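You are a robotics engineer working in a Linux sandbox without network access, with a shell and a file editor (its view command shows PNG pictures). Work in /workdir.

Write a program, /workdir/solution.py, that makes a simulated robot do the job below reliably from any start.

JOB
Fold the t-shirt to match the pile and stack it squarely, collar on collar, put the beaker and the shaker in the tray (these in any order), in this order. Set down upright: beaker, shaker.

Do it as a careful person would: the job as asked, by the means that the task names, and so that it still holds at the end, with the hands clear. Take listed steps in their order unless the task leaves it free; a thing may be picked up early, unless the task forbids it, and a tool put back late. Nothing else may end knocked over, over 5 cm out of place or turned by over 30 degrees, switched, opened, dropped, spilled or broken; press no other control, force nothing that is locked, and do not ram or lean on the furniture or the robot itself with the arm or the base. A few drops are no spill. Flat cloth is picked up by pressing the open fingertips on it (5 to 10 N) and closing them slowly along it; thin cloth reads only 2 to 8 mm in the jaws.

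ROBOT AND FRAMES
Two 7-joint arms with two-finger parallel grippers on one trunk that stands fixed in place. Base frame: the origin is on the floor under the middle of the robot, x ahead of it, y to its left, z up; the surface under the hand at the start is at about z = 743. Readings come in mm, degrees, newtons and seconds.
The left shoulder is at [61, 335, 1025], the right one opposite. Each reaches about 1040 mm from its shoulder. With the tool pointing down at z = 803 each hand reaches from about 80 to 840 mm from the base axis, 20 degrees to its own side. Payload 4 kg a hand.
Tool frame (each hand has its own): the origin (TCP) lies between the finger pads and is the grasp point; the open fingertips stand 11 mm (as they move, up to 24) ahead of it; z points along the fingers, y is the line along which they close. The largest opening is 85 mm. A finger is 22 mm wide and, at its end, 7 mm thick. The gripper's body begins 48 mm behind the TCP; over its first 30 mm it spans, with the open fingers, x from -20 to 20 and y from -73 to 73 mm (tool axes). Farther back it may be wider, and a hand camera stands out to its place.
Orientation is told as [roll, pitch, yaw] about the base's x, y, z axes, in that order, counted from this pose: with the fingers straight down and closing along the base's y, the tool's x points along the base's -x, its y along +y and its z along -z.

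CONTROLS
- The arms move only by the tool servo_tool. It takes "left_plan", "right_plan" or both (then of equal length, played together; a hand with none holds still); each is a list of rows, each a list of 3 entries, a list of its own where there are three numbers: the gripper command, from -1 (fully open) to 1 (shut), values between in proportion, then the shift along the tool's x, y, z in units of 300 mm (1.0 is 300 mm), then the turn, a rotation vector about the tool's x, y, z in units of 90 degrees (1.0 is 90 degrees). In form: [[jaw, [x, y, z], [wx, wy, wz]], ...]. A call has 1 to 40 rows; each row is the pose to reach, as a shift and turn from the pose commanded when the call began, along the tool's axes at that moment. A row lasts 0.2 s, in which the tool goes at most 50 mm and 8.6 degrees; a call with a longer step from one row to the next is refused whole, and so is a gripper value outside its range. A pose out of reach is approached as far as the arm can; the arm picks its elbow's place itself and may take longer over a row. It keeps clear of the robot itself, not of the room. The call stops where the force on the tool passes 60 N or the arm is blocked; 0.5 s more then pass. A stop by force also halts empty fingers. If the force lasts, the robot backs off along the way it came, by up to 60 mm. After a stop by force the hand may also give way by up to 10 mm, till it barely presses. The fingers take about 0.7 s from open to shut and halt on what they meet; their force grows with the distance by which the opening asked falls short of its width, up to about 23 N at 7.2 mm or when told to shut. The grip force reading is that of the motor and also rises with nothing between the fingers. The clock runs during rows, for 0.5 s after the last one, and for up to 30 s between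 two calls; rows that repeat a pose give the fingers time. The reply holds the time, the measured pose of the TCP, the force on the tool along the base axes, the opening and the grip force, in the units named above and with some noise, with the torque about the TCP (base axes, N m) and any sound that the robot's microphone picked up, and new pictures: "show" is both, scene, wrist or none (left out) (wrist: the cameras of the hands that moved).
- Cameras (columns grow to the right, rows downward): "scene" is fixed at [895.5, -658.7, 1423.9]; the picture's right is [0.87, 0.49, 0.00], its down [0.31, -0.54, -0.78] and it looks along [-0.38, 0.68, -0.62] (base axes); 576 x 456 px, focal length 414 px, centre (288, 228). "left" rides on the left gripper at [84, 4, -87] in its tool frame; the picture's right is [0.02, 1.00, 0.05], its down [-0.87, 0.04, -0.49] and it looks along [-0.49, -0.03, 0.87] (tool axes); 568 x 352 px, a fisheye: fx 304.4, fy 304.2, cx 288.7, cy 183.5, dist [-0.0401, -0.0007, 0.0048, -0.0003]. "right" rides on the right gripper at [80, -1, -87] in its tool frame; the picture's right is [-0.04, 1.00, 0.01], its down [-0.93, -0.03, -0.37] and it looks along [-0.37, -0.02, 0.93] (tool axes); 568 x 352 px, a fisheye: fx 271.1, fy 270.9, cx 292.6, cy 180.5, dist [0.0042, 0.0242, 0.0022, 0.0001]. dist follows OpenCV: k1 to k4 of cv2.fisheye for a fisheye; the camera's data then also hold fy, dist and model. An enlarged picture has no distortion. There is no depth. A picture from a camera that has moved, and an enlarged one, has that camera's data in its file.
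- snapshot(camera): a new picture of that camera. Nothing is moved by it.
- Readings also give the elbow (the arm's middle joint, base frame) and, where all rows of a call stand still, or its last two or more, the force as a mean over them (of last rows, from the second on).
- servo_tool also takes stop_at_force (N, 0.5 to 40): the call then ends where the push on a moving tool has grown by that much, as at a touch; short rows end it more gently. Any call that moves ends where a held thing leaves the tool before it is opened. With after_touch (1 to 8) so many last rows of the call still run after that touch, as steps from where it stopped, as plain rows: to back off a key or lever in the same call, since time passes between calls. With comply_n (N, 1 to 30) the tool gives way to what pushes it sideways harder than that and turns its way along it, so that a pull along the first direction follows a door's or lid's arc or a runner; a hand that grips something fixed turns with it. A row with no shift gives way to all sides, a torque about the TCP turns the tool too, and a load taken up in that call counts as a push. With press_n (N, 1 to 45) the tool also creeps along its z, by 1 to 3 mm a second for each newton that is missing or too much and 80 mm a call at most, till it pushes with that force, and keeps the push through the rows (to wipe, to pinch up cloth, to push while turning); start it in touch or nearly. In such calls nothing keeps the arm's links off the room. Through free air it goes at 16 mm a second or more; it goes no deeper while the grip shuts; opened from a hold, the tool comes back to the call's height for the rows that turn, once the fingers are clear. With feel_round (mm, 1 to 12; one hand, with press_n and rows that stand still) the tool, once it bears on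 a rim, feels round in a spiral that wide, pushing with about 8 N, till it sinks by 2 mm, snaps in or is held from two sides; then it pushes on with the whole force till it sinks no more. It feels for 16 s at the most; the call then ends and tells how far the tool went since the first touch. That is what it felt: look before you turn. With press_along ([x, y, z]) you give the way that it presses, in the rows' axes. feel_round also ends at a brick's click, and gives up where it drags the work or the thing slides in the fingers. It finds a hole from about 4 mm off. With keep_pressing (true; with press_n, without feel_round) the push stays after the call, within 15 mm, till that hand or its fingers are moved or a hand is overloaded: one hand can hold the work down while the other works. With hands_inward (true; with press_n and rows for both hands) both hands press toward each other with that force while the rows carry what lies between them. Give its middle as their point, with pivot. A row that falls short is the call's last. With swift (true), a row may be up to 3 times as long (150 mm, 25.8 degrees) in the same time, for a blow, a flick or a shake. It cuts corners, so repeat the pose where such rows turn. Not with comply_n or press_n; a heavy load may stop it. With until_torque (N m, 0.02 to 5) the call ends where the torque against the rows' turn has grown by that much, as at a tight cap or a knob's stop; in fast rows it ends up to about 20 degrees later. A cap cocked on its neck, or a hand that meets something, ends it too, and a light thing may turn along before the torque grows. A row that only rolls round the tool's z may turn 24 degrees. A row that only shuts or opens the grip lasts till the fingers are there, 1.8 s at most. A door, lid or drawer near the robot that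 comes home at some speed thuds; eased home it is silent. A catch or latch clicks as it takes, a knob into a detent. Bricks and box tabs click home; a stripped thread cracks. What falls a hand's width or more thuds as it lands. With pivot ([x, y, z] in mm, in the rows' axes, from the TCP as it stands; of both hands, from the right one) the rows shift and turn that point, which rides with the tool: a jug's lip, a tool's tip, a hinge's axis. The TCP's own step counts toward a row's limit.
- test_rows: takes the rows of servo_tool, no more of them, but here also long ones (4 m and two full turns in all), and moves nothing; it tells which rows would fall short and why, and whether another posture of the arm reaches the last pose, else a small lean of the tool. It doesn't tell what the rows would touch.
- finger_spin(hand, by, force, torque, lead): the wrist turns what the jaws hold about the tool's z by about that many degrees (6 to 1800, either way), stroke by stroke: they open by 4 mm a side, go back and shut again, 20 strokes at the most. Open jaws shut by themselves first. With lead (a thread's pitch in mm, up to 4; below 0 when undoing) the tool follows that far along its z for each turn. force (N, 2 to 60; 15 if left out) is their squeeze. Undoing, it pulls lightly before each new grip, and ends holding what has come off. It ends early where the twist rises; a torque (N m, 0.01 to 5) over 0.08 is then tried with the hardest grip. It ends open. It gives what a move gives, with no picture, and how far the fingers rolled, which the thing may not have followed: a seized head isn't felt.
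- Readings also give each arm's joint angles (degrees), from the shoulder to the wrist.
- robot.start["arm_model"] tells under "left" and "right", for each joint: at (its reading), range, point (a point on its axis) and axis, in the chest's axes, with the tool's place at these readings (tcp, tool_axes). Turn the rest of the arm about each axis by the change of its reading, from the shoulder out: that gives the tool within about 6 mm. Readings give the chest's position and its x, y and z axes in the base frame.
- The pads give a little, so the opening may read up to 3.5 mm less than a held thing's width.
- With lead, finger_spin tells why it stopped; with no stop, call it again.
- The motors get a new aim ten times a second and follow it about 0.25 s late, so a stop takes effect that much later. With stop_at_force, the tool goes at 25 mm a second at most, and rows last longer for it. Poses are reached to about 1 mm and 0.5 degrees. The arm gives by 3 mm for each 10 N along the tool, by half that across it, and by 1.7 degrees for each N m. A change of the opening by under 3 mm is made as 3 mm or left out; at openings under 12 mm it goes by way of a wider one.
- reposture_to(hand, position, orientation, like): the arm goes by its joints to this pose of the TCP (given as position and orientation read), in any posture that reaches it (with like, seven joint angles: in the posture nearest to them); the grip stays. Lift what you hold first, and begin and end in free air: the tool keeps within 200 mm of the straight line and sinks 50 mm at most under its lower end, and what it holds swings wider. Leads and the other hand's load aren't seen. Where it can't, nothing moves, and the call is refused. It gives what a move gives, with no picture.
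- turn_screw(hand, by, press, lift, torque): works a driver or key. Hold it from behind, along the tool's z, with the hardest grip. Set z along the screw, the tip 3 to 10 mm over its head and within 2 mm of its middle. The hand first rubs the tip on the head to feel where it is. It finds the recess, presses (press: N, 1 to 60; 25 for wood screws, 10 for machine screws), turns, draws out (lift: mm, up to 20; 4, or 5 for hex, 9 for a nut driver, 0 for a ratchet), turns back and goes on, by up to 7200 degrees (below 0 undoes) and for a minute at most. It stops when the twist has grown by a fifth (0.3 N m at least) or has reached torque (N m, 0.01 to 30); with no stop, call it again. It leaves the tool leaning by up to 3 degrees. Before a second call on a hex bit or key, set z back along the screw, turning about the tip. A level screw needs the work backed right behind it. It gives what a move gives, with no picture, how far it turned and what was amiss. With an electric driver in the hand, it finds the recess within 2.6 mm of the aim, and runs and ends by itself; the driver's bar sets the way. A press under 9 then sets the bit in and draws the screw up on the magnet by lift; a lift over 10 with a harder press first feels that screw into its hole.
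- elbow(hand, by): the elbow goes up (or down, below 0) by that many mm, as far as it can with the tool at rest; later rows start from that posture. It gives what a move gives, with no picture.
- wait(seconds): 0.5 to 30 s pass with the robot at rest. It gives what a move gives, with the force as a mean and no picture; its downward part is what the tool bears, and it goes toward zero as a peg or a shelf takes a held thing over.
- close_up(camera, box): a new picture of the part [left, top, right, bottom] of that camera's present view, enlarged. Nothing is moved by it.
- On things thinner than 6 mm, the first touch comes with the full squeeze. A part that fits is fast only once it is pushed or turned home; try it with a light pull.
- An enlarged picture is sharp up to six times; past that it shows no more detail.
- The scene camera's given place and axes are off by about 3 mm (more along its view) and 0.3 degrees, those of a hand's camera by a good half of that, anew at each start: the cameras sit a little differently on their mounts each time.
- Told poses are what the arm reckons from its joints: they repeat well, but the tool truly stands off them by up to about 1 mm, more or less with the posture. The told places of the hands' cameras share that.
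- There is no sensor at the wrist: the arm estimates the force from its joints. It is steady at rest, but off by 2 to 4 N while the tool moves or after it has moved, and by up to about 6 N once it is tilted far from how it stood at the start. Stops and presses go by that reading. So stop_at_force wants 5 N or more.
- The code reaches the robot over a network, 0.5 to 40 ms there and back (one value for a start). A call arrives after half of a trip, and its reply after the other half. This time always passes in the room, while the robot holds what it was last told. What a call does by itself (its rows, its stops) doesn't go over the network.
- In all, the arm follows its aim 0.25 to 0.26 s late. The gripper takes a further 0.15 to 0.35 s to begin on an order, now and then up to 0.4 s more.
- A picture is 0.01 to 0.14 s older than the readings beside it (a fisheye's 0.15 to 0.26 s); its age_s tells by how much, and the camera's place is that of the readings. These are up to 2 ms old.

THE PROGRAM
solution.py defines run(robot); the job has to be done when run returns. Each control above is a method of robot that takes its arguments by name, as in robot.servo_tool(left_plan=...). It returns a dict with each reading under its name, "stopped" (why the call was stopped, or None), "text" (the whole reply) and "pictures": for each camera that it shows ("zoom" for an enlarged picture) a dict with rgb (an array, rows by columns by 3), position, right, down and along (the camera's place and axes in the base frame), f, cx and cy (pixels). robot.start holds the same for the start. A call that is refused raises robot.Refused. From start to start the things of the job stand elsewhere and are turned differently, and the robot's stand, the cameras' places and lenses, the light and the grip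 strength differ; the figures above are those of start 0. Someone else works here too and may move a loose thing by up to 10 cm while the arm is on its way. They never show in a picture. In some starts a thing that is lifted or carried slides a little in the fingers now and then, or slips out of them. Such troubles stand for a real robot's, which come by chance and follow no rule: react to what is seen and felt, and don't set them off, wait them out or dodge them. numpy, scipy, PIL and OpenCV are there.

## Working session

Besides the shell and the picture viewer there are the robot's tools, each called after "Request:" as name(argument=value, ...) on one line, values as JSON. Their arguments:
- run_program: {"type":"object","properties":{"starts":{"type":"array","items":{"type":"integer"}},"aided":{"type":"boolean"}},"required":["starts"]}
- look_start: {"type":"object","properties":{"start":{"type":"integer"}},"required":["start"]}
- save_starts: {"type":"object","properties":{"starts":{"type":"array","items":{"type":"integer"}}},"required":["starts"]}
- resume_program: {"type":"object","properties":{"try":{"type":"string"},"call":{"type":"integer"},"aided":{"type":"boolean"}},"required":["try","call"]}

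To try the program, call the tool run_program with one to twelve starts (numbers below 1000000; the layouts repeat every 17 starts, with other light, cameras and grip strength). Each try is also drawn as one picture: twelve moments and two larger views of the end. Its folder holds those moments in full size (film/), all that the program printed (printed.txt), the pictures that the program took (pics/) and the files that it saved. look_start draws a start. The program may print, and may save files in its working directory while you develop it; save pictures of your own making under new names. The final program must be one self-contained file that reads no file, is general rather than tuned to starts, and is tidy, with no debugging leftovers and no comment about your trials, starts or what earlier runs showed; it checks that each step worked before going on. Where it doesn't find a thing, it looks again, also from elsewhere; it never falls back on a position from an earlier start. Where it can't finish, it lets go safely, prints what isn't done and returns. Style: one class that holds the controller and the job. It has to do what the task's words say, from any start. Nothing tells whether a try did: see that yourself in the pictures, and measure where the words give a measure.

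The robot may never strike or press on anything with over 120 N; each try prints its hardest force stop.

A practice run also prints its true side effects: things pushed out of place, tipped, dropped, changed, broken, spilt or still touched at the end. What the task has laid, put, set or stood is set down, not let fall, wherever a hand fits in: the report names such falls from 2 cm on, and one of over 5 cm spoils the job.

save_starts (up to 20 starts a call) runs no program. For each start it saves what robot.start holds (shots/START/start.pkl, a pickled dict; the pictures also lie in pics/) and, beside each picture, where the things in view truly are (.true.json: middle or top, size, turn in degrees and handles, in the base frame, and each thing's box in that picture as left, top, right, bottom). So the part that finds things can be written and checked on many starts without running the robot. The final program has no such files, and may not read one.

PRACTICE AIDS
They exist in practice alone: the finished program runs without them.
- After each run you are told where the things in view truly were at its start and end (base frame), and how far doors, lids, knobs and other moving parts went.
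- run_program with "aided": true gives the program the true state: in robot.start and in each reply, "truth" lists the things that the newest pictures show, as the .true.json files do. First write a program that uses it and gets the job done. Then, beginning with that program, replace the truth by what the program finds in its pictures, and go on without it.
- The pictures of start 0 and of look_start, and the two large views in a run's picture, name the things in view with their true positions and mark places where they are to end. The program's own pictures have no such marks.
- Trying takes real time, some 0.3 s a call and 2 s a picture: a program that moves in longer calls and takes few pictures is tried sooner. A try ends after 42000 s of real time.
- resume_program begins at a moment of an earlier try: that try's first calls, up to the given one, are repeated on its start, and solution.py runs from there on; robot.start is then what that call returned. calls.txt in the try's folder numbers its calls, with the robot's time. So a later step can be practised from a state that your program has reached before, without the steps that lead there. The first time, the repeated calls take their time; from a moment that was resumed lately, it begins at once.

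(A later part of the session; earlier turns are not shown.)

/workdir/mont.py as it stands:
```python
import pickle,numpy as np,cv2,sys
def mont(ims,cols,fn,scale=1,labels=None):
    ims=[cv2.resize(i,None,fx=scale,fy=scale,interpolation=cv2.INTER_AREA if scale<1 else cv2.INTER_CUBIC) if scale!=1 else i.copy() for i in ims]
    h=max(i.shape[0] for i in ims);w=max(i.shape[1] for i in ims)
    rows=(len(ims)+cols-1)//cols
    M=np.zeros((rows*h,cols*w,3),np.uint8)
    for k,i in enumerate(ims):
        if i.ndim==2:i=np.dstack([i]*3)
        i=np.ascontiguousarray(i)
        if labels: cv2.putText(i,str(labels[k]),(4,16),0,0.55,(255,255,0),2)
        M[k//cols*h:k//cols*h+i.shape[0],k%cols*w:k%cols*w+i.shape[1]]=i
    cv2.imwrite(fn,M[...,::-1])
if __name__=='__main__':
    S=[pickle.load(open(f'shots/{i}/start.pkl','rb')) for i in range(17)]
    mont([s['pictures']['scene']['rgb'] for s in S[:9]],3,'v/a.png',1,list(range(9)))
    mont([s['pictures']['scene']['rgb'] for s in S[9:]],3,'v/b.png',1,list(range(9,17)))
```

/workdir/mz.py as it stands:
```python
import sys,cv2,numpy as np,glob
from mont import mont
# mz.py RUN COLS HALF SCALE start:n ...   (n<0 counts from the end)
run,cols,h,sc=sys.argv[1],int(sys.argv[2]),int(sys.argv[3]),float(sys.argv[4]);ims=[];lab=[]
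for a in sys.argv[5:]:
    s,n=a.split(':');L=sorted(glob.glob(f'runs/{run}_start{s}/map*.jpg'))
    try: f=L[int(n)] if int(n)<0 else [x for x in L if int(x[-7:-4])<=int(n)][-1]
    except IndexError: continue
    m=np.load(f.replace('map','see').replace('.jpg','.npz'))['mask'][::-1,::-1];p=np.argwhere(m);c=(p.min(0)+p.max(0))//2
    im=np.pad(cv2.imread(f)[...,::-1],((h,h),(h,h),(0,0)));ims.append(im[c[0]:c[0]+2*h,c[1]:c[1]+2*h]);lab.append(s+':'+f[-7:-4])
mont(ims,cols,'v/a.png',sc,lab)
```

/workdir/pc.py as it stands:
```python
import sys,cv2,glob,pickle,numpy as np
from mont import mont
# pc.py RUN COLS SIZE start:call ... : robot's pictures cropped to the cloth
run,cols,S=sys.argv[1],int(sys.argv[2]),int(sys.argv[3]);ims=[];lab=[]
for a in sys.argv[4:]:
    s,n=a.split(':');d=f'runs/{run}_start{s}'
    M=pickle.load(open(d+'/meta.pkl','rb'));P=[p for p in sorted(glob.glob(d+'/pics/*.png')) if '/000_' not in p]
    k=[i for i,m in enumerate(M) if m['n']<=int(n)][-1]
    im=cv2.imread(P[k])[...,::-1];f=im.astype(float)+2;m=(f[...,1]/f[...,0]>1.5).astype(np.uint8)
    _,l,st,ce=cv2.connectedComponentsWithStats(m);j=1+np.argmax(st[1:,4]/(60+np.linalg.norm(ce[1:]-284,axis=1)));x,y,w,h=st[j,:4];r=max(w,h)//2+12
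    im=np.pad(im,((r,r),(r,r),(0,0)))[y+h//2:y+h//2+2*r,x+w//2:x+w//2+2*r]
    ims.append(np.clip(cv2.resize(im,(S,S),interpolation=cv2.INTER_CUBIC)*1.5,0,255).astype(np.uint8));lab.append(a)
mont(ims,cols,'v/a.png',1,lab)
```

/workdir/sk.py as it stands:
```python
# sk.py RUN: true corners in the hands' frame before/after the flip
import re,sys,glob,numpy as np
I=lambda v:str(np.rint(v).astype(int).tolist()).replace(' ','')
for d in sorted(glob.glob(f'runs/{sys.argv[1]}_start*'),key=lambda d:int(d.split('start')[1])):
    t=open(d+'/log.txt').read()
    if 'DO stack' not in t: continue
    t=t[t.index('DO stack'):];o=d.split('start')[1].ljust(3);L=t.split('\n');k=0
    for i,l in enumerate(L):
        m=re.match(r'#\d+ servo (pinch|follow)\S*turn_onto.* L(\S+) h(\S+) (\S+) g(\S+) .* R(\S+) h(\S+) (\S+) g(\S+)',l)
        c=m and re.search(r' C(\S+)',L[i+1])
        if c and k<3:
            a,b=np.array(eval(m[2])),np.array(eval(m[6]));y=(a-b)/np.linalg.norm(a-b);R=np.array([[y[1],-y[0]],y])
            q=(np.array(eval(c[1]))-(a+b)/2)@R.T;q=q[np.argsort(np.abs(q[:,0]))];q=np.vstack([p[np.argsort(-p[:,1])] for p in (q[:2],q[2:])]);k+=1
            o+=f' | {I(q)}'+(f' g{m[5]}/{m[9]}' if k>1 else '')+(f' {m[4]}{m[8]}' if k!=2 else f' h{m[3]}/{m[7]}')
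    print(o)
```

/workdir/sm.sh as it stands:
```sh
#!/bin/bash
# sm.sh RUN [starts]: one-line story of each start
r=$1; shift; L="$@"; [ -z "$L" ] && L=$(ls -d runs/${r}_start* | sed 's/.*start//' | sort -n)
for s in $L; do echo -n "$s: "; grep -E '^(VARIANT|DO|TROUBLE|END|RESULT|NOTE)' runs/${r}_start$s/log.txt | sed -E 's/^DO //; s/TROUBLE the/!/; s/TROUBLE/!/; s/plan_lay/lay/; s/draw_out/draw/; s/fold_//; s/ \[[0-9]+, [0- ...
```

Request:
run_program(starts=[23,24,25,26,27,28,29,30,31,32,33,34], aided=true)

```text
start 23: the program ran to its end; ended at 627 s after 289 calls; force stops 0; side effects: none; picture: runs/022_start23/film.png
truly, at the start (base frame, mm): teal t-shirt middle [556.0, 302.0, 772.0], its own corners (two of the hem, then the upper outer ends) [[521.0, 268.0, 740.0], [547.0, 329.0, 740.0], [564.0, 398.0, 740.0], [563.0, 224.0, 740.0]], the middle of its top edge [562.0, 339.0, 791.0], 18% lying open; beaker middle [715.0, 256.0, 766.0], turned -9.0 degrees; tray top [617.0, -420.0, 744.0], turned -102.0 degrees; shaker middle [659.0, 397.0, 776.0], turned 170.0 degrees; folded teal t-shirt middle [418.0, -400.0, 770.0], turned -95.0 degrees; folded teal t-shirt middle [428.0, -397.0, 749.0], turned -98.0 degrees; tray middle [617.0, -420.0, 747.0], turned -102.0 degrees
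truly, at the end (base frame, mm): teal t-shirt middle [412.0, -402.0, 793.0], its own corners (two of the hem, then the upper outer ends) [[501.0, -385.0, 796.0], [508.0, -452.0, 794.0], [426.0, -370.0, 792.0], [423.0, -414.0, 785.0]], the middle of its top edge [514.0, -410.0, 793.0], 26% lying open; beaker middle [610.0, -456.0, 771.0], turned 9.0 degrees; tray top [617.0, -420.0, 744.0], turned -102.0 degrees; shaker middle [626.0, -383.0, 781.0], turned 70.0 degrees
Done: folding the t-shirt and stacking it squarely on the pile.
Done: standing the beaker and the shaker in the tray.

start 24: the program ran to its end; ended at 578 s after 280 calls; force stops 0; side effects: none; picture: runs/022_start24/film.png
truly, at the start (base frame, mm): teal t-shirt middle [377.0, 420.0, 778.0], its own corners (two of the hem, then the upper outer ends) [[368.0, 372.0, 746.0], [354.0, 437.0, 746.0], [329.0, 503.0, 746.0], [428.0, 360.0, 746.0]], the middle of its top edge [361.0, 454.0, 797.0], 19% lying open; beaker middle [536.0, 270.0, 775.0], turned 18.0 degrees; tray top [665.0, -284.0, 750.0], turned -75.0 degrees; shaker middle [641.0, 426.0, 781.0], turned 69.0 degrees; folded teal t-shirt middle [477.0, -355.0, 776.0], turned -78.0 degrees
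truly, at the end (base frame, mm): teal t-shirt middle [475.0, -361.0, 800.0], its own corners (two of the hem, then the upper outer ends) [[572.0, -312.0, 805.0], [585.0, -372.0, 810.0], [483.0, -310.0, 796.0], [470.0, -375.0, 799.0]], the middle of its top edge [558.0, -345.0, 803.0], 26% lying open; beaker middle [677.0, -322.0, 780.0], turned 62.0 degrees; tray top [665.0, -284.0, 750.0], turned -75.0 degrees; shaker middle [658.0, -249.0, 786.0], turned 62.0 degrees
Done: folding the t-shirt and stacking it squarely on the pile.
Done: standing the beaker and the shaker in the tray.

start 25: the program ran to its end; ended at 542 s after 234 calls; force stops 0; side effects: none; picture: runs/022_start25/film.png
truly, at the start (base frame, mm): teal t-shirt middle [377.0, 296.0, 770.0], its own corners (two of the hem, then the upper outer ends) [[372.0, 247.0, 738.0], [352.0, 311.0, 738.0], [320.0, 373.0, 738.0], [433.0, 241.0, 737.0]], the middle of its top edge [357.0, 328.0, 788.0], 19% lying open; beaker middle [563.0, 474.0, 766.0], turned 26.0 degrees; tray top [621.0, -367.0, 741.0], turned -97.0 degrees; shaker middle [552.0, 297.0, 775.0], turned 108.0 degrees; tray middle [621.0, -367.0, 744.0], turned -97.0 degrees; folded teal t-shirt middle [412.0, -407.0, 767.0], turned -84.0 degrees; folded teal t-shirt middle [421.0, -403.0, 746.0], turned -86.0 degrees
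truly, at the end (base frame, mm): teal t-shirt middle [436.0, 108.0, 750.0], its own corners (two of the hem, then the upper outer ends) [[409.0, 11.0, 740.0], [402.0, -78.0, 746.0], [557.0, 83.0, 737.0], [377.0, 259.0, 748.0]], the middle of its top edge [531.0, 193.0, 738.0], 34% lying open; beaker middle [771.0, -335.0, 766.0], turned -5.0 degrees; tray top [621.0, -367.0, 741.0], turned -97.0 degrees; shaker middle [760.0, -464.0, 775.0], turned 48.0 degrees
e Exception('time')
                                        ^^^^^^^^^^^^^^^^^^^^^^^
Exception: time

start 26: the program ran to its end; ended at 546 s after 258 calls; force stops 0; side effects: none; picture: runs/022_start26/film.png
truly, at the start (base frame, mm): teal t-shirt middle [448.0, 167.0, 764.0], its own corners (two of the hem, then the upper outer ends) [[442.0, 119.0, 733.0], [424.0, 183.0, 732.0], [394.0, 247.0, 733.0], [502.0, 111.0, 732.0]], the middle of its top edge [429.0, 200.0, 783.0], 18% lying open; beaker middle [526.0, 297.0, 757.0], turned 75.0 degrees; tray top [774.0, -459.0, 736.0], turned -75.0 degrees; shaker middle [607.0, 30.0, 768.0], turned 117.0 degrees; folded teal t-shirt middle [572.0, -479.0, 762.0], turned -78.0 degrees; folded teal t-shirt middle [582.0, -474.0, 741.0], turned -80.0 degrees
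truly, at the end (base frame, mm): teal t-shirt middle [574.0, -478.0, 785.0], its own corners (two of the hem, then the upper outer ends) [[659.0, -426.0, 782.0], [675.0, -501.0, 784.0], [604.0, -437.0, 783.0], [559.0, -464.0, 782.0]], the middle of its top edge [673.0, -466.0, 790.0], 27% lying open; beaker middle [766.0, -421.0, 762.0], turned 45.0 degrees; tray top [774.0, -459.0, 736.0], turned -75.0 degrees; shaker middle [787.0, -497.0, 773.0], turned 68.0 degrees
Done: folding the t-shirt and stacking it squarely on the pile.
Done: standing the beaker and the shaker in the tray.

start 27: the program ran to its end; ended at 665 s after 328 calls; force stops 0; side effects: none; picture: runs/022_start27/film.png
truly, at the start (base frame, mm): teal t-shirt middle [489.0, 294.0, 769.0], its own corners (two of the hem, then the upper outer ends) [[472.0, 248.0, 737.0], [469.0, 314.0, 737.0], [454.0, 383.0, 738.0], [530.0, 226.0, 737.0]], the middle of its top edge [478.0, 330.0, 788.0], 18% lying open; beaker middle [685.0, 161.0, 762.0], turned 124.0 degrees; tray top [736.0, -396.0, 741.0], turned -92.0 degrees; shaker middle [556.0, 420.0, 775.0], turned -83.0 degrees; folded teal t-shirt middle [545.0, -409.0, 767.0], turned -83.0 degrees
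truly, at the end (base frame, mm): teal t-shirt middle [526.0, -416.0, 791.0], its own corners (two of the hem, then the upper outer ends) [[609.0, -366.0, 787.0], [615.0, -437.0, 786.0], [525.0, -401.0, 787.0], [540.0, -452.0, 790.0]], the middle of its top edge [629.0, -408.0, 786.0], 27% lying open; beaker middle [736.0, -431.0, 767.0], turned 153.0 degrees; tray top [736.0, -396.0, 741.0], turned -92.0 degrees; shaker middle [735.0, -362.0, 780.0], turned -72.0 degrees
Done: folding the t-shirt and stacking it squarely on the pile.
Done: standing the beaker and the shaker in the tray.

start 28: the program ran to its end; ended at 576 s after 254 calls; force stops 0; side effects: none; picture: runs/022_start28/film.png
truly, at the start (base frame, mm): teal t-shirt middle [545.0, 382.0, 772.0], its own corners (two of the hem, then the upper outer ends) [[522.0, 339.0, 740.0], [528.0, 405.0, 740.0], [522.0, 475.0, 740.0], [576.0, 310.0, 740.0]], the middle of its top edge [539.0, 419.0, 791.0], 19% lying open; beaker middle [667.0, 288.0, 767.0], turned 90.0 degrees; tray top [766.0, -260.0, 743.0], turned -101.0 degrees; shaker middle [733.0, 458.0, 776.0], turned 163.0 degrees; folded teal t-shirt middle [533.0, -265.0, 770.0], turned -90.0 degrees; folded teal t-shirt middle [543.0, -261.0, 749.0], turned -93.0 degrees
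truly, at the end (base frame, mm): teal t-shirt middle [685.0, 83.0, 742.0], its own corners (two of the hem, then the upper outer ends) [[557.0, 291.0, 745.0], [844.0, 299.0, 749.0], [901.0, -2.0, 750.0], [447.0, -10.0, 745.0]], the middle of its top edge [687.0, -104.0, 740.0], 89% lying open; beaker middle [889.0, -376.0, 767.0], turned 51.0 degrees; tray top [766.0, -260.0, 743.0], turned -101.0 degrees; shaker middle [915.0, -256.0, 776.0], turned 121.0 degrees; folded teal t-shirt middle [533.0, -265.0, 770.0], turned -90.0 degrees
e Exception('time')
                                        ^^^^^^^^^^^^^^^^^^^^^^^
Exception: time

start 29: the program ran to its end; ended at 523 s after 247 calls; force stops 0; side effects: none; picture: runs/022_start29/film.png
truly, at the start (base frame, mm): teal t-shirt middle [476.0, 448.0, 777.0], its own corners (two of the hem, then the upper outer ends) [[461.0, 401.0, 745.0], [454.0, 467.0, 745.0], [435.0, 535.0, 745.0], [520.0, 383.0, 744.0]], the middle of its top edge [462.0, 483.0, 795.0], 18% lying open; beaker middle [566.0, 268.0, 770.0], turned -37.0 degrees; tray top [763.0, -264.0, 748.0], turned -95.0 degrees; shaker middle [657.0, 459.0, 783.0], turned 65.0 degrees; folded teal t-shirt middle [535.0, -190.0, 775.0], turned -76.0 degrees; folded teal t-shirt middle [545.0, -182.0, 753.0], turned -79.0 degrees
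truly, at the end (base frame, mm): teal t-shirt middle [442.0, 243.0, 753.0], its own corners (two of the hem, then the upper outer ends) [[503.0, 30.0, 745.0], [533.0, 167.0, 747.0], [437.0, 432.0, 754.0], [580.0, 160.0, 752.0]], the middle of its top edge [479.0, 395.0, 745.0], 46% lying open; beaker middle [895.0, -357.0, 770.0], turned -86.0 degrees; tray top [763.0, -264.0, 748.0], turned -95.0 degrees; shaker middle [906.0, -228.0, 783.0], turned 24.0 degrees
e Exception('time')
                                        ^^^^^^^^^^^^^^^^^^^^^^^
Exception: time

start 30: the program ran to its end; ended at 625 s after 290 calls; force stops 0; side effects: none; picture: runs/022_start30/film.png
truly, at the start (base frame, mm): teal t-shirt middle [424.0, 287.0, 777.0], its own corners (two of the hem, then the upper outer ends) [[399.0, 245.0, 745.0], [408.0, 311.0, 745.0], [406.0, 381.0, 746.0], [451.0, 213.0, 745.0]], the middle of its top edge [420.0, 324.0, 796.0], 19% lying open; beaker middle [611.0, 234.0, 772.0], turned 33.0 degrees; tray top [606.0, -349.0, 749.0], turned -94.0 degrees; shaker middle [674.0, 361.0, 780.0], turned -138.0 degrees; folded teal t-shirt middle [390.0, -325.0, 775.0], turned -89.0 degrees; folded teal t-shirt middle [403.0, -319.0, 754.0], turned -91.0 degrees; tray middle [606.0, -349.0, 751.0], turned -94.0 degrees
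truly, at the end (base frame, mm): teal t-shirt middle [388.0, -325.0, 799.0], its own corners (two of the hem, then the upper outer ends) [[472.0, -293.0, 801.0], [494.0, -377.0, 804.0], [376.0, -352.0, 797.0], [399.0, -345.0, 805.0]], the middle of its top edge [480.0, -332.0, 803.0], 25% lying open; beaker middle [605.0, -386.0, 777.0], turned 74.0 degrees; tray top [607.0, -349.0, 749.0], turned -94.0 degrees; shaker middle [611.0, -315.0, 784.0], turned -160.0 degrees
Done: folding the t-shirt and stacking it squarely on the pile.
Done: standing the beaker and the shaker in the tray.

start 31: the program ran to its end; ended at 710 s after 356 calls; force stops 0; side effects: none; picture: runs/022_start31/film.png
truly, at the start (base frame, mm): teal t-shirt middle [412.0, 173.0, 782.0], its own corners (two of the hem, then the upper outer ends) [[406.0, 125.0, 750.0], [388.0, 189.0, 750.0], [356.0, 252.0, 750.0], [467.0, 118.0, 750.0]], the middle of its top edge [393.0, 206.0, 801.0], 19% lying open; beaker middle [445.0, 434.0, 775.0], turned 93.0 degrees; tray top [776.0, -359.0, 754.0], turned -62.0 degrees; shaker middle [626.0, 306.0, 788.0], turned -155.0 degrees; folded teal t-shirt middle [539.0, -346.0, 780.0], turned -72.0 degrees; folded teal t-shirt middle [549.0, -336.0, 759.0], turned -74.0 degrees
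truly, at the end (base frame, mm): teal t-shirt middle [521.0, -355.0, 803.0], its own corners (two of the hem, then the upper outer ends) [[590.0, -273.0, 802.0], [638.0, -359.0, 801.0], [520.0, -373.0, 802.0], [516.0, -349.0, 806.0]], the middle of its top edge [614.0, -325.0, 797.0], 27% lying open; beaker middle [761.0, -326.0, 780.0], turned 46.0 degrees; tray top [777.0, -359.0, 754.0], turned -62.0 degrees; shaker middle [794.0, -392.0, 793.0], turned -141.0 degrees
Done: folding the t-shirt and stacking it squarely on the pile.
Done: standing the beaker and the shaker in the tray.

start 32: the program ran to its end; ended at 783 s after 372 calls; force stops 0; side effects: none; picture: runs/022_start32/film.png
truly, at the start (base frame, mm): teal t-shirt middle [521.0, 445.0, 775.0], its own corners (two of the hem, then the upper outer ends) [[506.0, 399.0, 743.0], [501.0, 465.0, 743.0], [484.0, 534.0, 743.0], [563.0, 379.0, 742.0]], the middle of its top edge [510.0, 481.0, 793.0], 18% lying open; beaker middle [775.0, 289.0, 770.0], turned 6.0 degrees; tray top [750.0, -243.0, 746.0], turned -80.0 degrees; shaker middle [661.0, 382.0, 781.0], turned -11.0 degrees; folded teal t-shirt middle [539.0, -276.0, 772.0], turned -86.0 degrees; folded teal t-shirt middle [551.0, -270.0, 751.0], turned -88.0 degrees
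truly, at the end (base frame, mm): teal t-shirt middle [532.0, -280.0, 794.0], its own corners (two of the hem, then the upper outer ends) [[628.0, -234.0, 803.0], [631.0, -306.0, 792.0], [550.0, -276.0, 795.0], [558.0, -258.0, 790.0]], the middle of its top edge [621.0, -281.0, 788.0], 27% lying open; beaker middle [759.0, -281.0, 774.0], turned 55.0 degrees; tray top [751.0, -243.0, 746.0], turned -80.0 degrees; shaker middle [746.0, -208.0, 786.0], turned -60.0 degrees
Done: folding the t-shirt and stacking it squarely on the pile.
Done: standing the beaker and the shaker in the tray.

start 33: the program ran to its end; ended at 605 s after 303 calls; force stops 0; side effects: none; picture: runs/022_start33/film.png
truly, at the start (base frame, mm): teal t-shirt middle [399.0, 292.0, 774.0], its own corners (two of the hem, then the upper outer ends) [[366.0, 256.0, 742.0], [389.0, 319.0, 742.0], [401.0, 388.0, 742.0], [411.0, 215.0, 742.0]], the middle of its top edge [403.0, 330.0, 793.0], 18% lying open; beaker middle [608.0, 256.0, 771.0], turned 132.0 degrees; tray top [620.0, -410.0, 745.0], turned -82.0 degrees; shaker middle [530.0, 246.0, 780.0], turned -142.0 degrees; folded teal t-shirt middle [425.0, -431.0, 772.0], turned -82.0 degrees; folded teal t-shirt middle [436.0, -424.0, 751.0], turned -84.0 degrees; tray middle [620.0, -410.0, 748.0], turned -82.0 degrees
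truly, at the end (base frame, mm): teal t-shirt middle [420.0, -439.0, 795.0], its own corners (two of the hem, then the upper outer ends) [[507.0, -401.0, 792.0], [518.0, -475.0, 794.0], [426.0, -471.0, 790.0], [451.0, -478.0, 803.0]], the middle of its top edge [523.0, -425.0, 788.0], 27% lying open; beaker middle [615.0, -373.0, 776.0], turned 162.0 degrees; tray top [621.0, -410.0, 745.0], turned -82.0 degrees; shaker middle [626.0, -446.0, 785.0], turned -132.0 degrees
Done: folding the t-shirt and stacking it squarely on the pile.
Done: standing the beaker and the shaker in the tray.

start 34: the program ran to its end; ended at 556 s after 284 calls; force stops 0; side effects: none; picture: runs/022_start34/film.png
truly, at the start (base frame, mm): teal t-shirt middle [475.0, 452.0, 776.0], its own corners (two of the hem, then the upper outer ends) [[474.0, 404.0, 744.0], [449.0, 466.0, 744.0], [413.0, 526.0, 744.0], [535.0, 402.0, 744.0]], the middle of its top edge [453.0, 483.0, 795.0], 18% lying open; beaker middle [627.0, 324.0, 773.0], turned -146.0 degrees; tray top [701.0, -247.0, 748.0], turned -99.0 degrees; shaker middle [686.0, 497.0, 779.0], turned -111.0 degrees; folded teal t-shirt middle [482.0, -285.0, 774.0], turned -84.0 degrees; folded teal t-shirt middle [494.0, -278.0, 753.0], turned -87.0 degrees; tray middle [701.0, -247.0, 751.0], turned -99.0 degrees
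truly, at the end (base frame, mm): teal t-shirt middle [475.0, -293.0, 797.0], its own corners (two of the hem, then the upper outer ends) [[559.0, -213.0, 793.0], [550.0, -323.0, 793.0], [494.0, -250.0, 797.0], [495.0, -316.0, 791.0]], the middle of its top edge [583.0, -274.0, 787.0], 28% lying open; beaker middle [698.0, -286.0, 777.0], turned -87.0 degrees; tray top [701.0, -247.0, 748.0], turned -99.0 degrees; shaker middle [706.0, -212.0, 784.0], turned -171.0 degrees
Done: folding the t-shirt and stacking it squarely on the pile.
Done: standing the beaker and the shaker in the tray.
```

```bash
cd /workdir && W=70 ./sm.sh 022; python sk.py 022; cat sp.py sv.sh mm.py
```

```text
23: draw 93 0.01;lay 117 0.34 H 0 1;lay 130 0.53 S 0 1;NOTE [26,33,37,14,-6];lay 142 0.62 S 0 1;NOTE [14,21,21,13,-1];sides 154 0.68;over 154;over 167;NOTE strip [444,188,93] True;across 179;stack 193 [234,188,93] -1 ;NOTE piled [224,192,92] [7,-8] 10 True;RESULT [[-89,94],[-105,-94],[91,-90],[99,86],[97,-2]] top 39.0;fill_tray 227;END w3941;
24: draw 96 -0.03;lay 121 0.3 H 0 1;lay 133 0.78 S 0 1;NOTE [14,16,22,8,-4];sides 145 0.8;over 145;over 157;NOTE strip [449,188,92] True;across 169;stack 183 [234,185,92] -2 ;NOTE piled [212,186,94] [-6,-8] 12 True;RESULT [[-85,83],[-90,-98],[111,-88],[107,83],[81,-7]] top 45.0;fill_tray 217;END w3616;
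25: draw 80 -0.02;draw 109 0.21;draw 139 0.26;draw 174 0.08;draw 202 0.17;END w4529;
26: draw 73 -0.03;lay 97 0.27 H 0 1;lay 110 0.8 S 0 1;NOTE [8,8,20,14,-3];sides 122 0.78;over 122;over 134;NOTE strip [439,189,95] True;across 146;stack 159 [235,191,93] -4 ;NOTE piled [226,199,90] [11,4] 14 True;RESULT [[-96,-88],[98,-97],[98,95],[-89,98],[101,-8]] top 48.0;fill_tray 196;END w4138;
27: ! shaker did not get to its place;draw 146 -0.02;lay 171 0.42 S 0 -1;NOTE [10,27,30,22,5];lay 184 0.68 S 0 1;NOTE [6,11,17,13,4];sides 196 0.91;over 196;over 208;NOTE strip [446,194,93] True;across 221;stack 233 [237,194,92] 6 ;NOTE piled [223,198,91] [-12,-3] 17 True;RESULT [[-102,101],[-115,-90],[72,-97],[78,86],[83,-9]] top 38.0;fill_tray 266;END w3687;
28: draw 109 -0.01;lay 133 0.33 S 0 -1;NOTE [93,93,93,17,10];lay 146 0.52 H 0 1;lay 160 0.61 S 0 1;NOTE [13,20,23,14,4];sides 172 0.63;over 172;over 185;NOTE strip [432,211,89] False;! shirt's sides did not fold straight;draw 214 0.32;lay 240 0.49 S 0 1;lay 240 0.49 S 90 1;NOTE [30,32,32,26,88];END w4439;
29: draw 93 0.01;lay 117 0.38 H 0 1;lay 129 0.76 S 0 1;NOTE [16,16,30,19,5];lay 141 0.69 S 0 1;NOTE [14,14,31,10,8];sides 153 0.74;over 153;over 165;NOTE strip [445,193,91] False;! shirt's sides did not fold straight;draw 194 0.39;draw 220 0.23;END w4489;
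30: draw 79 0.01;lay 104 0.45 H 0 1;lay 117 0.72 S 0 1;NOTE [16,16,34,8,-3];lay 129 0.6 H 0 1;lay 142 0.7 S 0 1;NOTE [12,12,24,12,2];sides 154 0.81;over 154;over 167;NOTE strip [442,197,92] True;across 179;stack 193 [230,194,91] 3 ;NOTE piled [210,192,94] [10,3] 6 True;RESULT [[-86,92],[-93,-83],[104,-93],[96,90],[90,-9]] top 40.0;fill_tray 228;END w4415;
31: ! shaker did not get to its place;draw 123 -0.01;draw 148 0.22;lay 172 0.37 S 0 1;lay 172 0.37 S 90 1;NOTE [20,22,31,12,87];lay 184 0.76 S 0 1;NOTE [41,42,52,9,4];lay 196 0.49 H 0 1;lay 209 0.79 S 0 1;NOTE [6,6,36,14,3];sides 221 0.82;over 221;over 233;NOTE strip [442,194,93] True;across 245;stack 258 [233,192,92] 2 ;NOTE piled [228,195,91] [-9,-11] 13 True;RESULT [[-113,89],[-110,-101],[92,-89],[76,93],[78,-3]] top 34.0;fill_tray 293;END w4716;
32: draw 91 -0.04;draw 116 0.17;draw 141 0.11;lay 164 0.46 S 0 -1;draw 176 0.36;lay 203 0.52 S 0 1;lay 203 0.52 S 90 1;NOTE [16,22,28,11,92];lay 215 0.68 H 0 1;lay 227 0.7 S 0 1;NOTE [14,15,37,8,-1];sides 239 0.73;over 239;over 251;NOTE strip [435,190,94] True;across 263;stack 276 [230,192,93] 2 ;NOTE piled [218,192,93] [-5,-1] 12 True;RESULT [[-101,90],[-105,-95],[97,-91],[99,88],[81,-11]] top 35.0;fill_tray 310;END w5332;
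33: draw 95 -0.01;draw 120 0.22;lay 144 0.51 H 0 1;lay 156 0.79 S 0 1;NOTE [4,6,43,20,8];sides 168 0.75;over 168;over 180;NOTE strip [442,190,95] True;across 192;stack 205 [237,194,93] 4 ;NOTE piled [218,195,93] [12,3] 15 True;RESULT [[-93,93],[-107,-89],[90,-97],[96,80],[98,-8]] top 36.0;fill_tray 241;END w4379;
34: draw 97 -0.05;lay 122 0.34 S 0 -1;NOTE [16,43,43,12,-2];lay 135 0.61 S 0 1;NOTE [12,20,20,12,-4];sides 147 0.83;over 147;over 159;NOTE strip [439,193,92] True;across 171;stack 183 [242,188,92] -8 ;NOTE piled [227,200,91] [16,3] 19 True;RESULT [[-97,88],[-104,-104],[65,-114],[110,75],[102,0]] top 38.0;fill_tray 218;END w3481;
23  | [[-30,84],[-23,-86],[173,99],[178,-93]] [-98,15,11][-88,0,11] | [[-8,93],[-31,-61],[157,88],[155,-98]] g9.2/8.9 h8.0/6.2 | [[-1,97],[5,-93],[-139,84],[-140,-101]] g8.9/7.8 [-88,15,0][-108,0,0]
24  | [[-28,91],[-31,-80],[175,81],[169,-98]] [-85,15,11][-85,0,11] | [[-6,91],[-29,-56],[163,74],[144,-108]] g8.5/8.5 h8.1/5.5 | [[2,92],[18,-89],[-128,73],[-109,-106]] g8.1/8.1 [-85,15,0][-85,0,0]
26  | [[-20,97],[-28,-87],[187,88],[178,-98]] [-92,22,11][-81,0,11] | [[1,101],[-6,-88],[163,94],[160,-93]] g8.1/8.4 h9.6/5.7 | [[9,91],[19,-87],[-141,84],[-122,-101]] g7.8/8.4 [-61,37,-1][-82,0,0]
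27  | [[-23,95],[-26,-83],[181,98],[176,-94]] [-80,23,11][-80,0,11] | [[-3,91],[-3,-89],[158,95],[152,-98]] g7.6/8.4 h7.8/6.7 | [[7,93],[5,-91],[-142,99],[-140,-92]] g7.2/7.9 [-80,30,-1][-80,0,-1]
30  | [[-25,85],[-20,-88],[169,102],[171,-80]] [90,0,-11][-90,0,11] | [[-5,97],[0,-91],[148,98],[151,-84]] g8.8/8.0 h8.1/6.5 | [[11,100],[0,-95],[-137,88],[-135,-87]] g8.0/7.6 [90,0,0][-90,1,0]
31  | [[-22,92],[-23,-87],[178,95],[177,-91]] [-74,15,11][-75,0,11] | [[-5,95],[-6,-88],[161,87],[152,-100]] g7.6/8.8 h7.9/6.3 | [[9,91],[2,-93],[-148,89],[-140,-102]] g7.2/7.9 [-75,15,-1][-75,0,-1]
32  | [[-20,95],[-26,-87],[175,89],[175,-96]] [-86,15,11][-87,0,11] | [[-7,94],[-4,-87],[159,88],[154,-97]] g7.9/8.4 h8.6/6.5 | [[8,98],[3,-89],[-148,85],[-138,-100]] g7.7/7.7 [-86,15,-1][-86,1,0]
33  | [[-26,97],[-26,-91],[175,89],[183,-91]] [-81,15,11][-81,0,11] | [[-7,92],[-2,-97],[161,77],[155,-104]] g7.2/8.4 h7.0/6.1 | [[3,95],[10,-97],[-142,84],[-136,-96]] g6.4/8.0 [-81,15,0][-81,0,-1]
34  | [[-35,87],[-29,-82],[175,86],[172,-104]] [84,0,-11][-86,0,11] | [[-5,92],[-5,-100],[156,81],[145,-109]] g9.3/9.6 h7.9/6.6 | [[1,95],[-4,-113],[-147,72],[-129,-115]] g8.4/8.7 [94,0,1][-96,0,0]
# sp.py RUN starts..: packet, then the looks at the stack
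import re,subprocess,sys
a=[]
for s in sys.argv[2:]:
    t=open(f'/workdir/runs/{sys.argv[1]}_start{s}/log.txt').read()
    a.append([f'{s}:'+n for n in re.findall(r'DO stack (\d+)',t)[-1:]+re.findall(r'FOLDED (\d+) .*on pile',t)])
k=max(map(len,a));a=[(x+x[-1:]*k)[:k] for x in a]
subprocess.run(['python','mz.py',sys.argv[1],str(len(a)),'76',str(min(2.0,12.5/len(a)))]+[x[i] for i in range(k) for x in a])
#!/bin/bash
# sv.sh RUN starts..: first side view of each stack
r=$1; shift
python pc.py $r 5 330 $(for s in "$@"; do grep -E "close look<judge" runs/${r}_start$s/log.txt | head -1 | sed -E "s/^#([0-9]+).*/$s:\1/"; done)
import sys,cv2,glob,numpy as np
from mont import mont
# mm.py RUN [scale] [first] [last] [starts..]: rows of shirt maps, cropped round the shirt
run=sys.argv[1];scale=float(sys.argv[2]) if len(sys.argv)>2 else 1
a=int(sys.argv[3]) if len(sys.argv)>3 else 0;b=int(sys.argv[4]) if len(sys.argv)>4 else 99
ds=[f'runs/{run}_start{i}' for i in sys.argv[5:]] or sorted(glob.glob(f'runs/{run}_*'),key=lambda d:int(d.split('start')[1].split('_')[0]))
rows=[sorted(glob.glob(d+'/map*.jpg'))[a:b] for d in ds];rows=[r for r in rows if r];n=min(max(map(len,rows)),int(1800/(300*scale)));ims=[];lab=[]
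for r in rows:
    for f in r:
        m=np.load(f.replace('map','see').replace('.jpg','.npz'))['mask'][::-1,::-1];p=np.argwhere(m);c=(p.min(0)+p.max(0))//2
        im=np.pad(cv2.imread(f)[...,::-1],((150,150),(150,150),(0,0)));ims.append(im[c[0]:c[0]+300,c[1]:c[1]+300]);lab.append(f.split('start')[1].replace('/map',':')[:-4])
    k=-len(r)%n;ims+=[np.zeros((300,300,3),np.uint8)]*k;lab+=['']*k
mont(ims,n,'v/a.png',scale,lab)
```

```bash
cd /workdir && python sp.py 022 23 24 26 27 30 31 32 33 34 && cp v/a.png v/b.png && ./sv.sh 022 23 24 26 27 30 31 32 33 34 && cp v/a.png v/c.png && python mm.py 022 0.6 0 10 25 28 29
```

```text
(no output)
```

View /workdir/v/b.png

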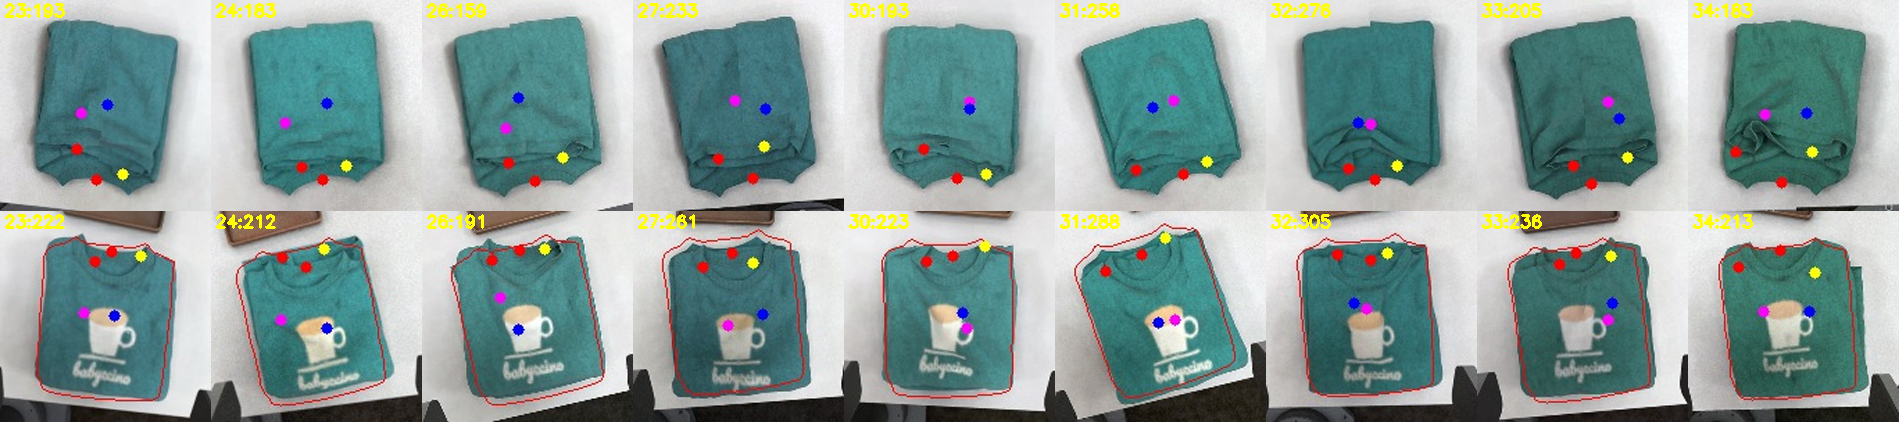

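View /workdir/v/c.png

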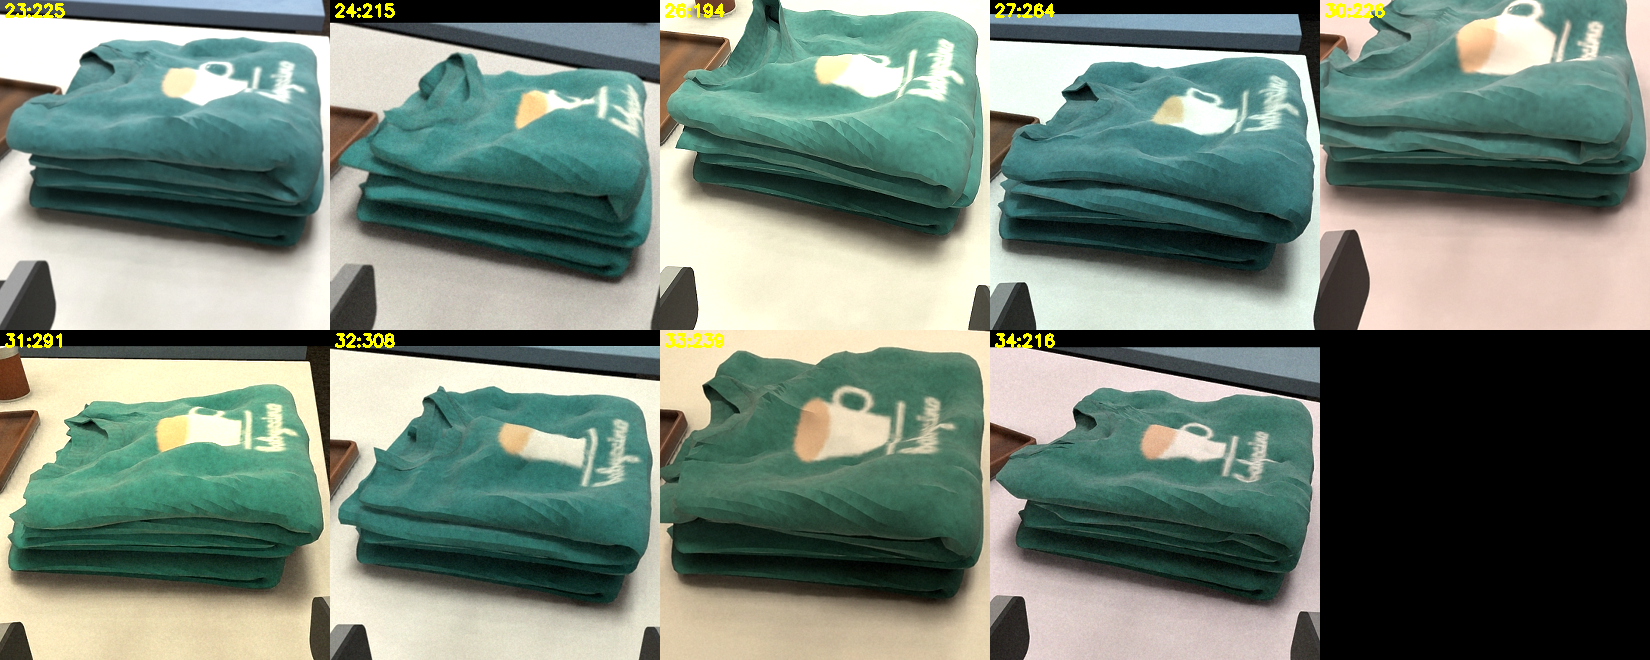

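View /workdir/v/a.png

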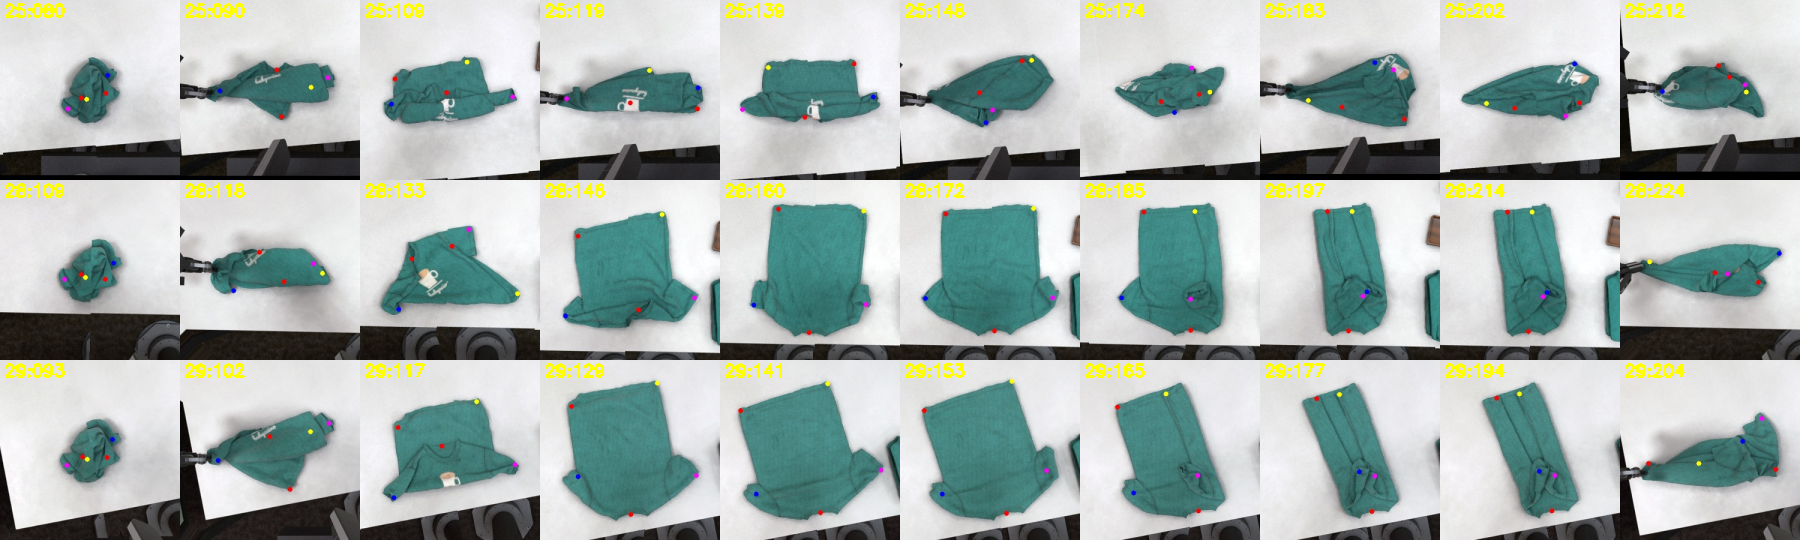

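```bash
cd /workdir && python - <<'EOF'
import pickle,json,glob
M=pickle.load(open('runs/022_start26/meta.pkl','rb'))
print([m['shirt'] for m in M if m['shirt']][-1])
for f in glob.glob('shots/3/pics/*scene.true.json'):
    for t in json.load(open(f))['things']:
        if 'fold' in t['name']: print(t)
EOF
grep -h -A1 "DO stack" runs/022_start*/log.txt | grep INSIDE; ls runs/022_start26 runs/022_start26/film | head -80 | tr '\n' ' '
```

```text
{'name': 'teal t-shirt', 'centre': [574.0, -478.0, 785.0], 'corners': [[496.0, -585.0, 784.0], [688.0, -553.0, 782.0], [648.0, -366.0, 779.0], [465.0, -402.0, 783.0]], 'top_z': 821.0, 'own_corners': [[659.0, -426.0, 782.0], [675.0, -501.0, 784.0], [604.0, -437.0, 783.0], [559.0, -464.0, 782.0]], 'lies_open': 0.27, 'neck': [673.0, -466.0, 790.0]}
{'name': 'folded teal t-shirt', 'centre': [438.0, -470.0, 774.0], 'size': [189.0, 229.0, 21.0], 'yaw': -89.0, 'tilt': 0, 'foot_top_z': [764.0, 785.0], 'box': [123, 270, 222, 367]}
{'name': 'folded teal t-shirt', 'centre': [448.0, -465.0, 753.0], 'size': [189.0, 229.0, 21.0], 'yaw': -92.0, 'tilt': 0, 'foot_top_z': [741.0, 766.0], 'box': [174, 272, 226, 367]}
 INSIDE [[65,-30],[92,39],[13,-32],[-3,3],[105,3]]
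 INSIDE [[85,-30],[88,33],[18,-48],[-5,14],[105,-2]]
 INSIDE [[75,-41],[79,38],[25,-37],[-16,-13],[106,-7]]
 INSIDE [[67,-48],[60,21],[-12,-10],[7,32],[103,-2]]
 INSIDE [[61,-41],[97,50],[-7,25],[2,25],[102,7]]
 INSIDE [[76,-60],[91,40],[-7,17],[-5,-13],[99,4]]
 INSIDE [[86,-38],[88,32],[25,-3],[22,-21],[105,-2]]
 INSIDE [[79,-27],[80,51],[-4,35],[23,47],[109,-6]]
 INSIDE [[75,-76],[64,34],[17,-39],[10,21],[112,-5]]
runs/022_start26: after1.pkl before1.pkl calls.txt film film.png laid1.pkl log.txt map073.jpg map082.jpg map097.jpg map110.jpg map122.jpg map134.jpg map146.jpg map159.jpg map191.jpg meta.pkl pics printed.txt see073.npz see082.npz see097.npz see110.npz see122.npz see134.npz see146.npz see159.npz see191.npz solution.py  runs/022_start26/film: 00_0s.png 01_29s.png 02_52s.png 03_86s.png 04_117s.png 05_152s.png 06_190s.png 07_245s.png 08_306s.png 09_412s.png 10_458s.png 11_546s.png 
```

View /workdir/runs/022_start26/film.png

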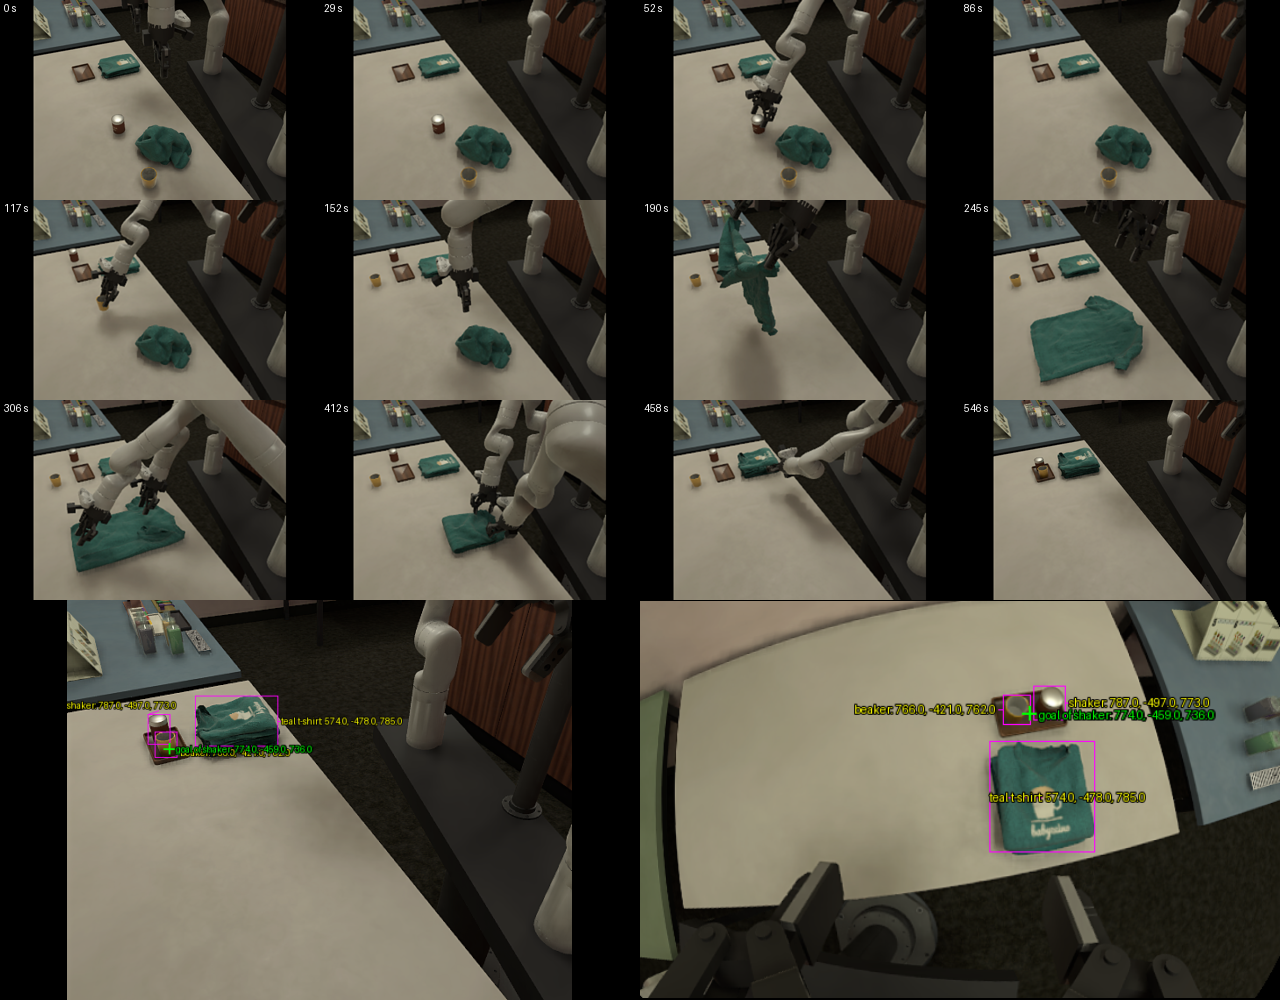

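```bash
cd /workdir && cat pz.py pc.py; python pz.py 022 4 0.85 26:191 26:194 24:212 24:215 33:236 33:239 34:213 34:216
```

```text
import sys,cv2,glob,pickle,numpy as np
from mont import mont
# pz.py RUN COLS SCALE start:call ... : the robot's own pictures by call number
run,cols,sc=sys.argv[1],int(sys.argv[2]),float(sys.argv[3]);ims=[];lab=[]
for a in sys.argv[4:]:
    s,n=a.split(':');d=f'runs/{run}_start{s}'
    M=pickle.load(open(d+'/meta.pkl','rb'));P=[p for p in sorted(glob.glob(d+'/pics/*.png')) if '/000_' not in p]
    k=[i for i,m in enumerate(M) if m['n']==int(n)][0]
    ims.append(cv2.imread(P[k])[...,::-1]);lab.append(a)
mont(ims,cols,'v/a.png',sc,lab)
import sys,cv2,glob,pickle,numpy as np
from mont import mont
# pc.py RUN COLS SIZE start:call ... : robot's pictures cropped to the cloth
run,cols,S=sys.argv[1],int(sys.argv[2]),int(sys.argv[3]);ims=[];lab=[]
for a in sys.argv[4:]:
    s,n=a.split(':');d=f'runs/{run}_start{s}'
    M=pickle.load(open(d+'/meta.pkl','rb'));P=[p for p in sorted(glob.glob(d+'/pics/*.png')) if '/000_' not in p]
    k=[i for i,m in enumerate(M) if m['n']<=int(n)][-1]
    im=cv2.imread(P[k])[...,::-1];f=im.astype(float)+2;m=(f[...,1]/f[...,0]>1.5).astype(np.uint8)
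    _,l,st,ce=cv2.connectedComponentsWithStats(m);j=1+np.argmax(st[1:,4]/(60+np.linalg.norm(ce[1:]-284,axis=1)));x,y,w,h=st[j,:4];r=max(w,h)//2+12
    im=np.pad(im,((r,r),(r,r),(0,0)))[y+h//2:y+h//2+2*r,x+w//2:x+w//2+2*r]
    ims.append(np.clip(cv2.resize(im,(S,S),interpolation=cv2.INTER_CUBIC)*1.5,0,255).astype(np.uint8));lab.append(a)
mont(ims,cols,'v/a.png',1,lab)
```

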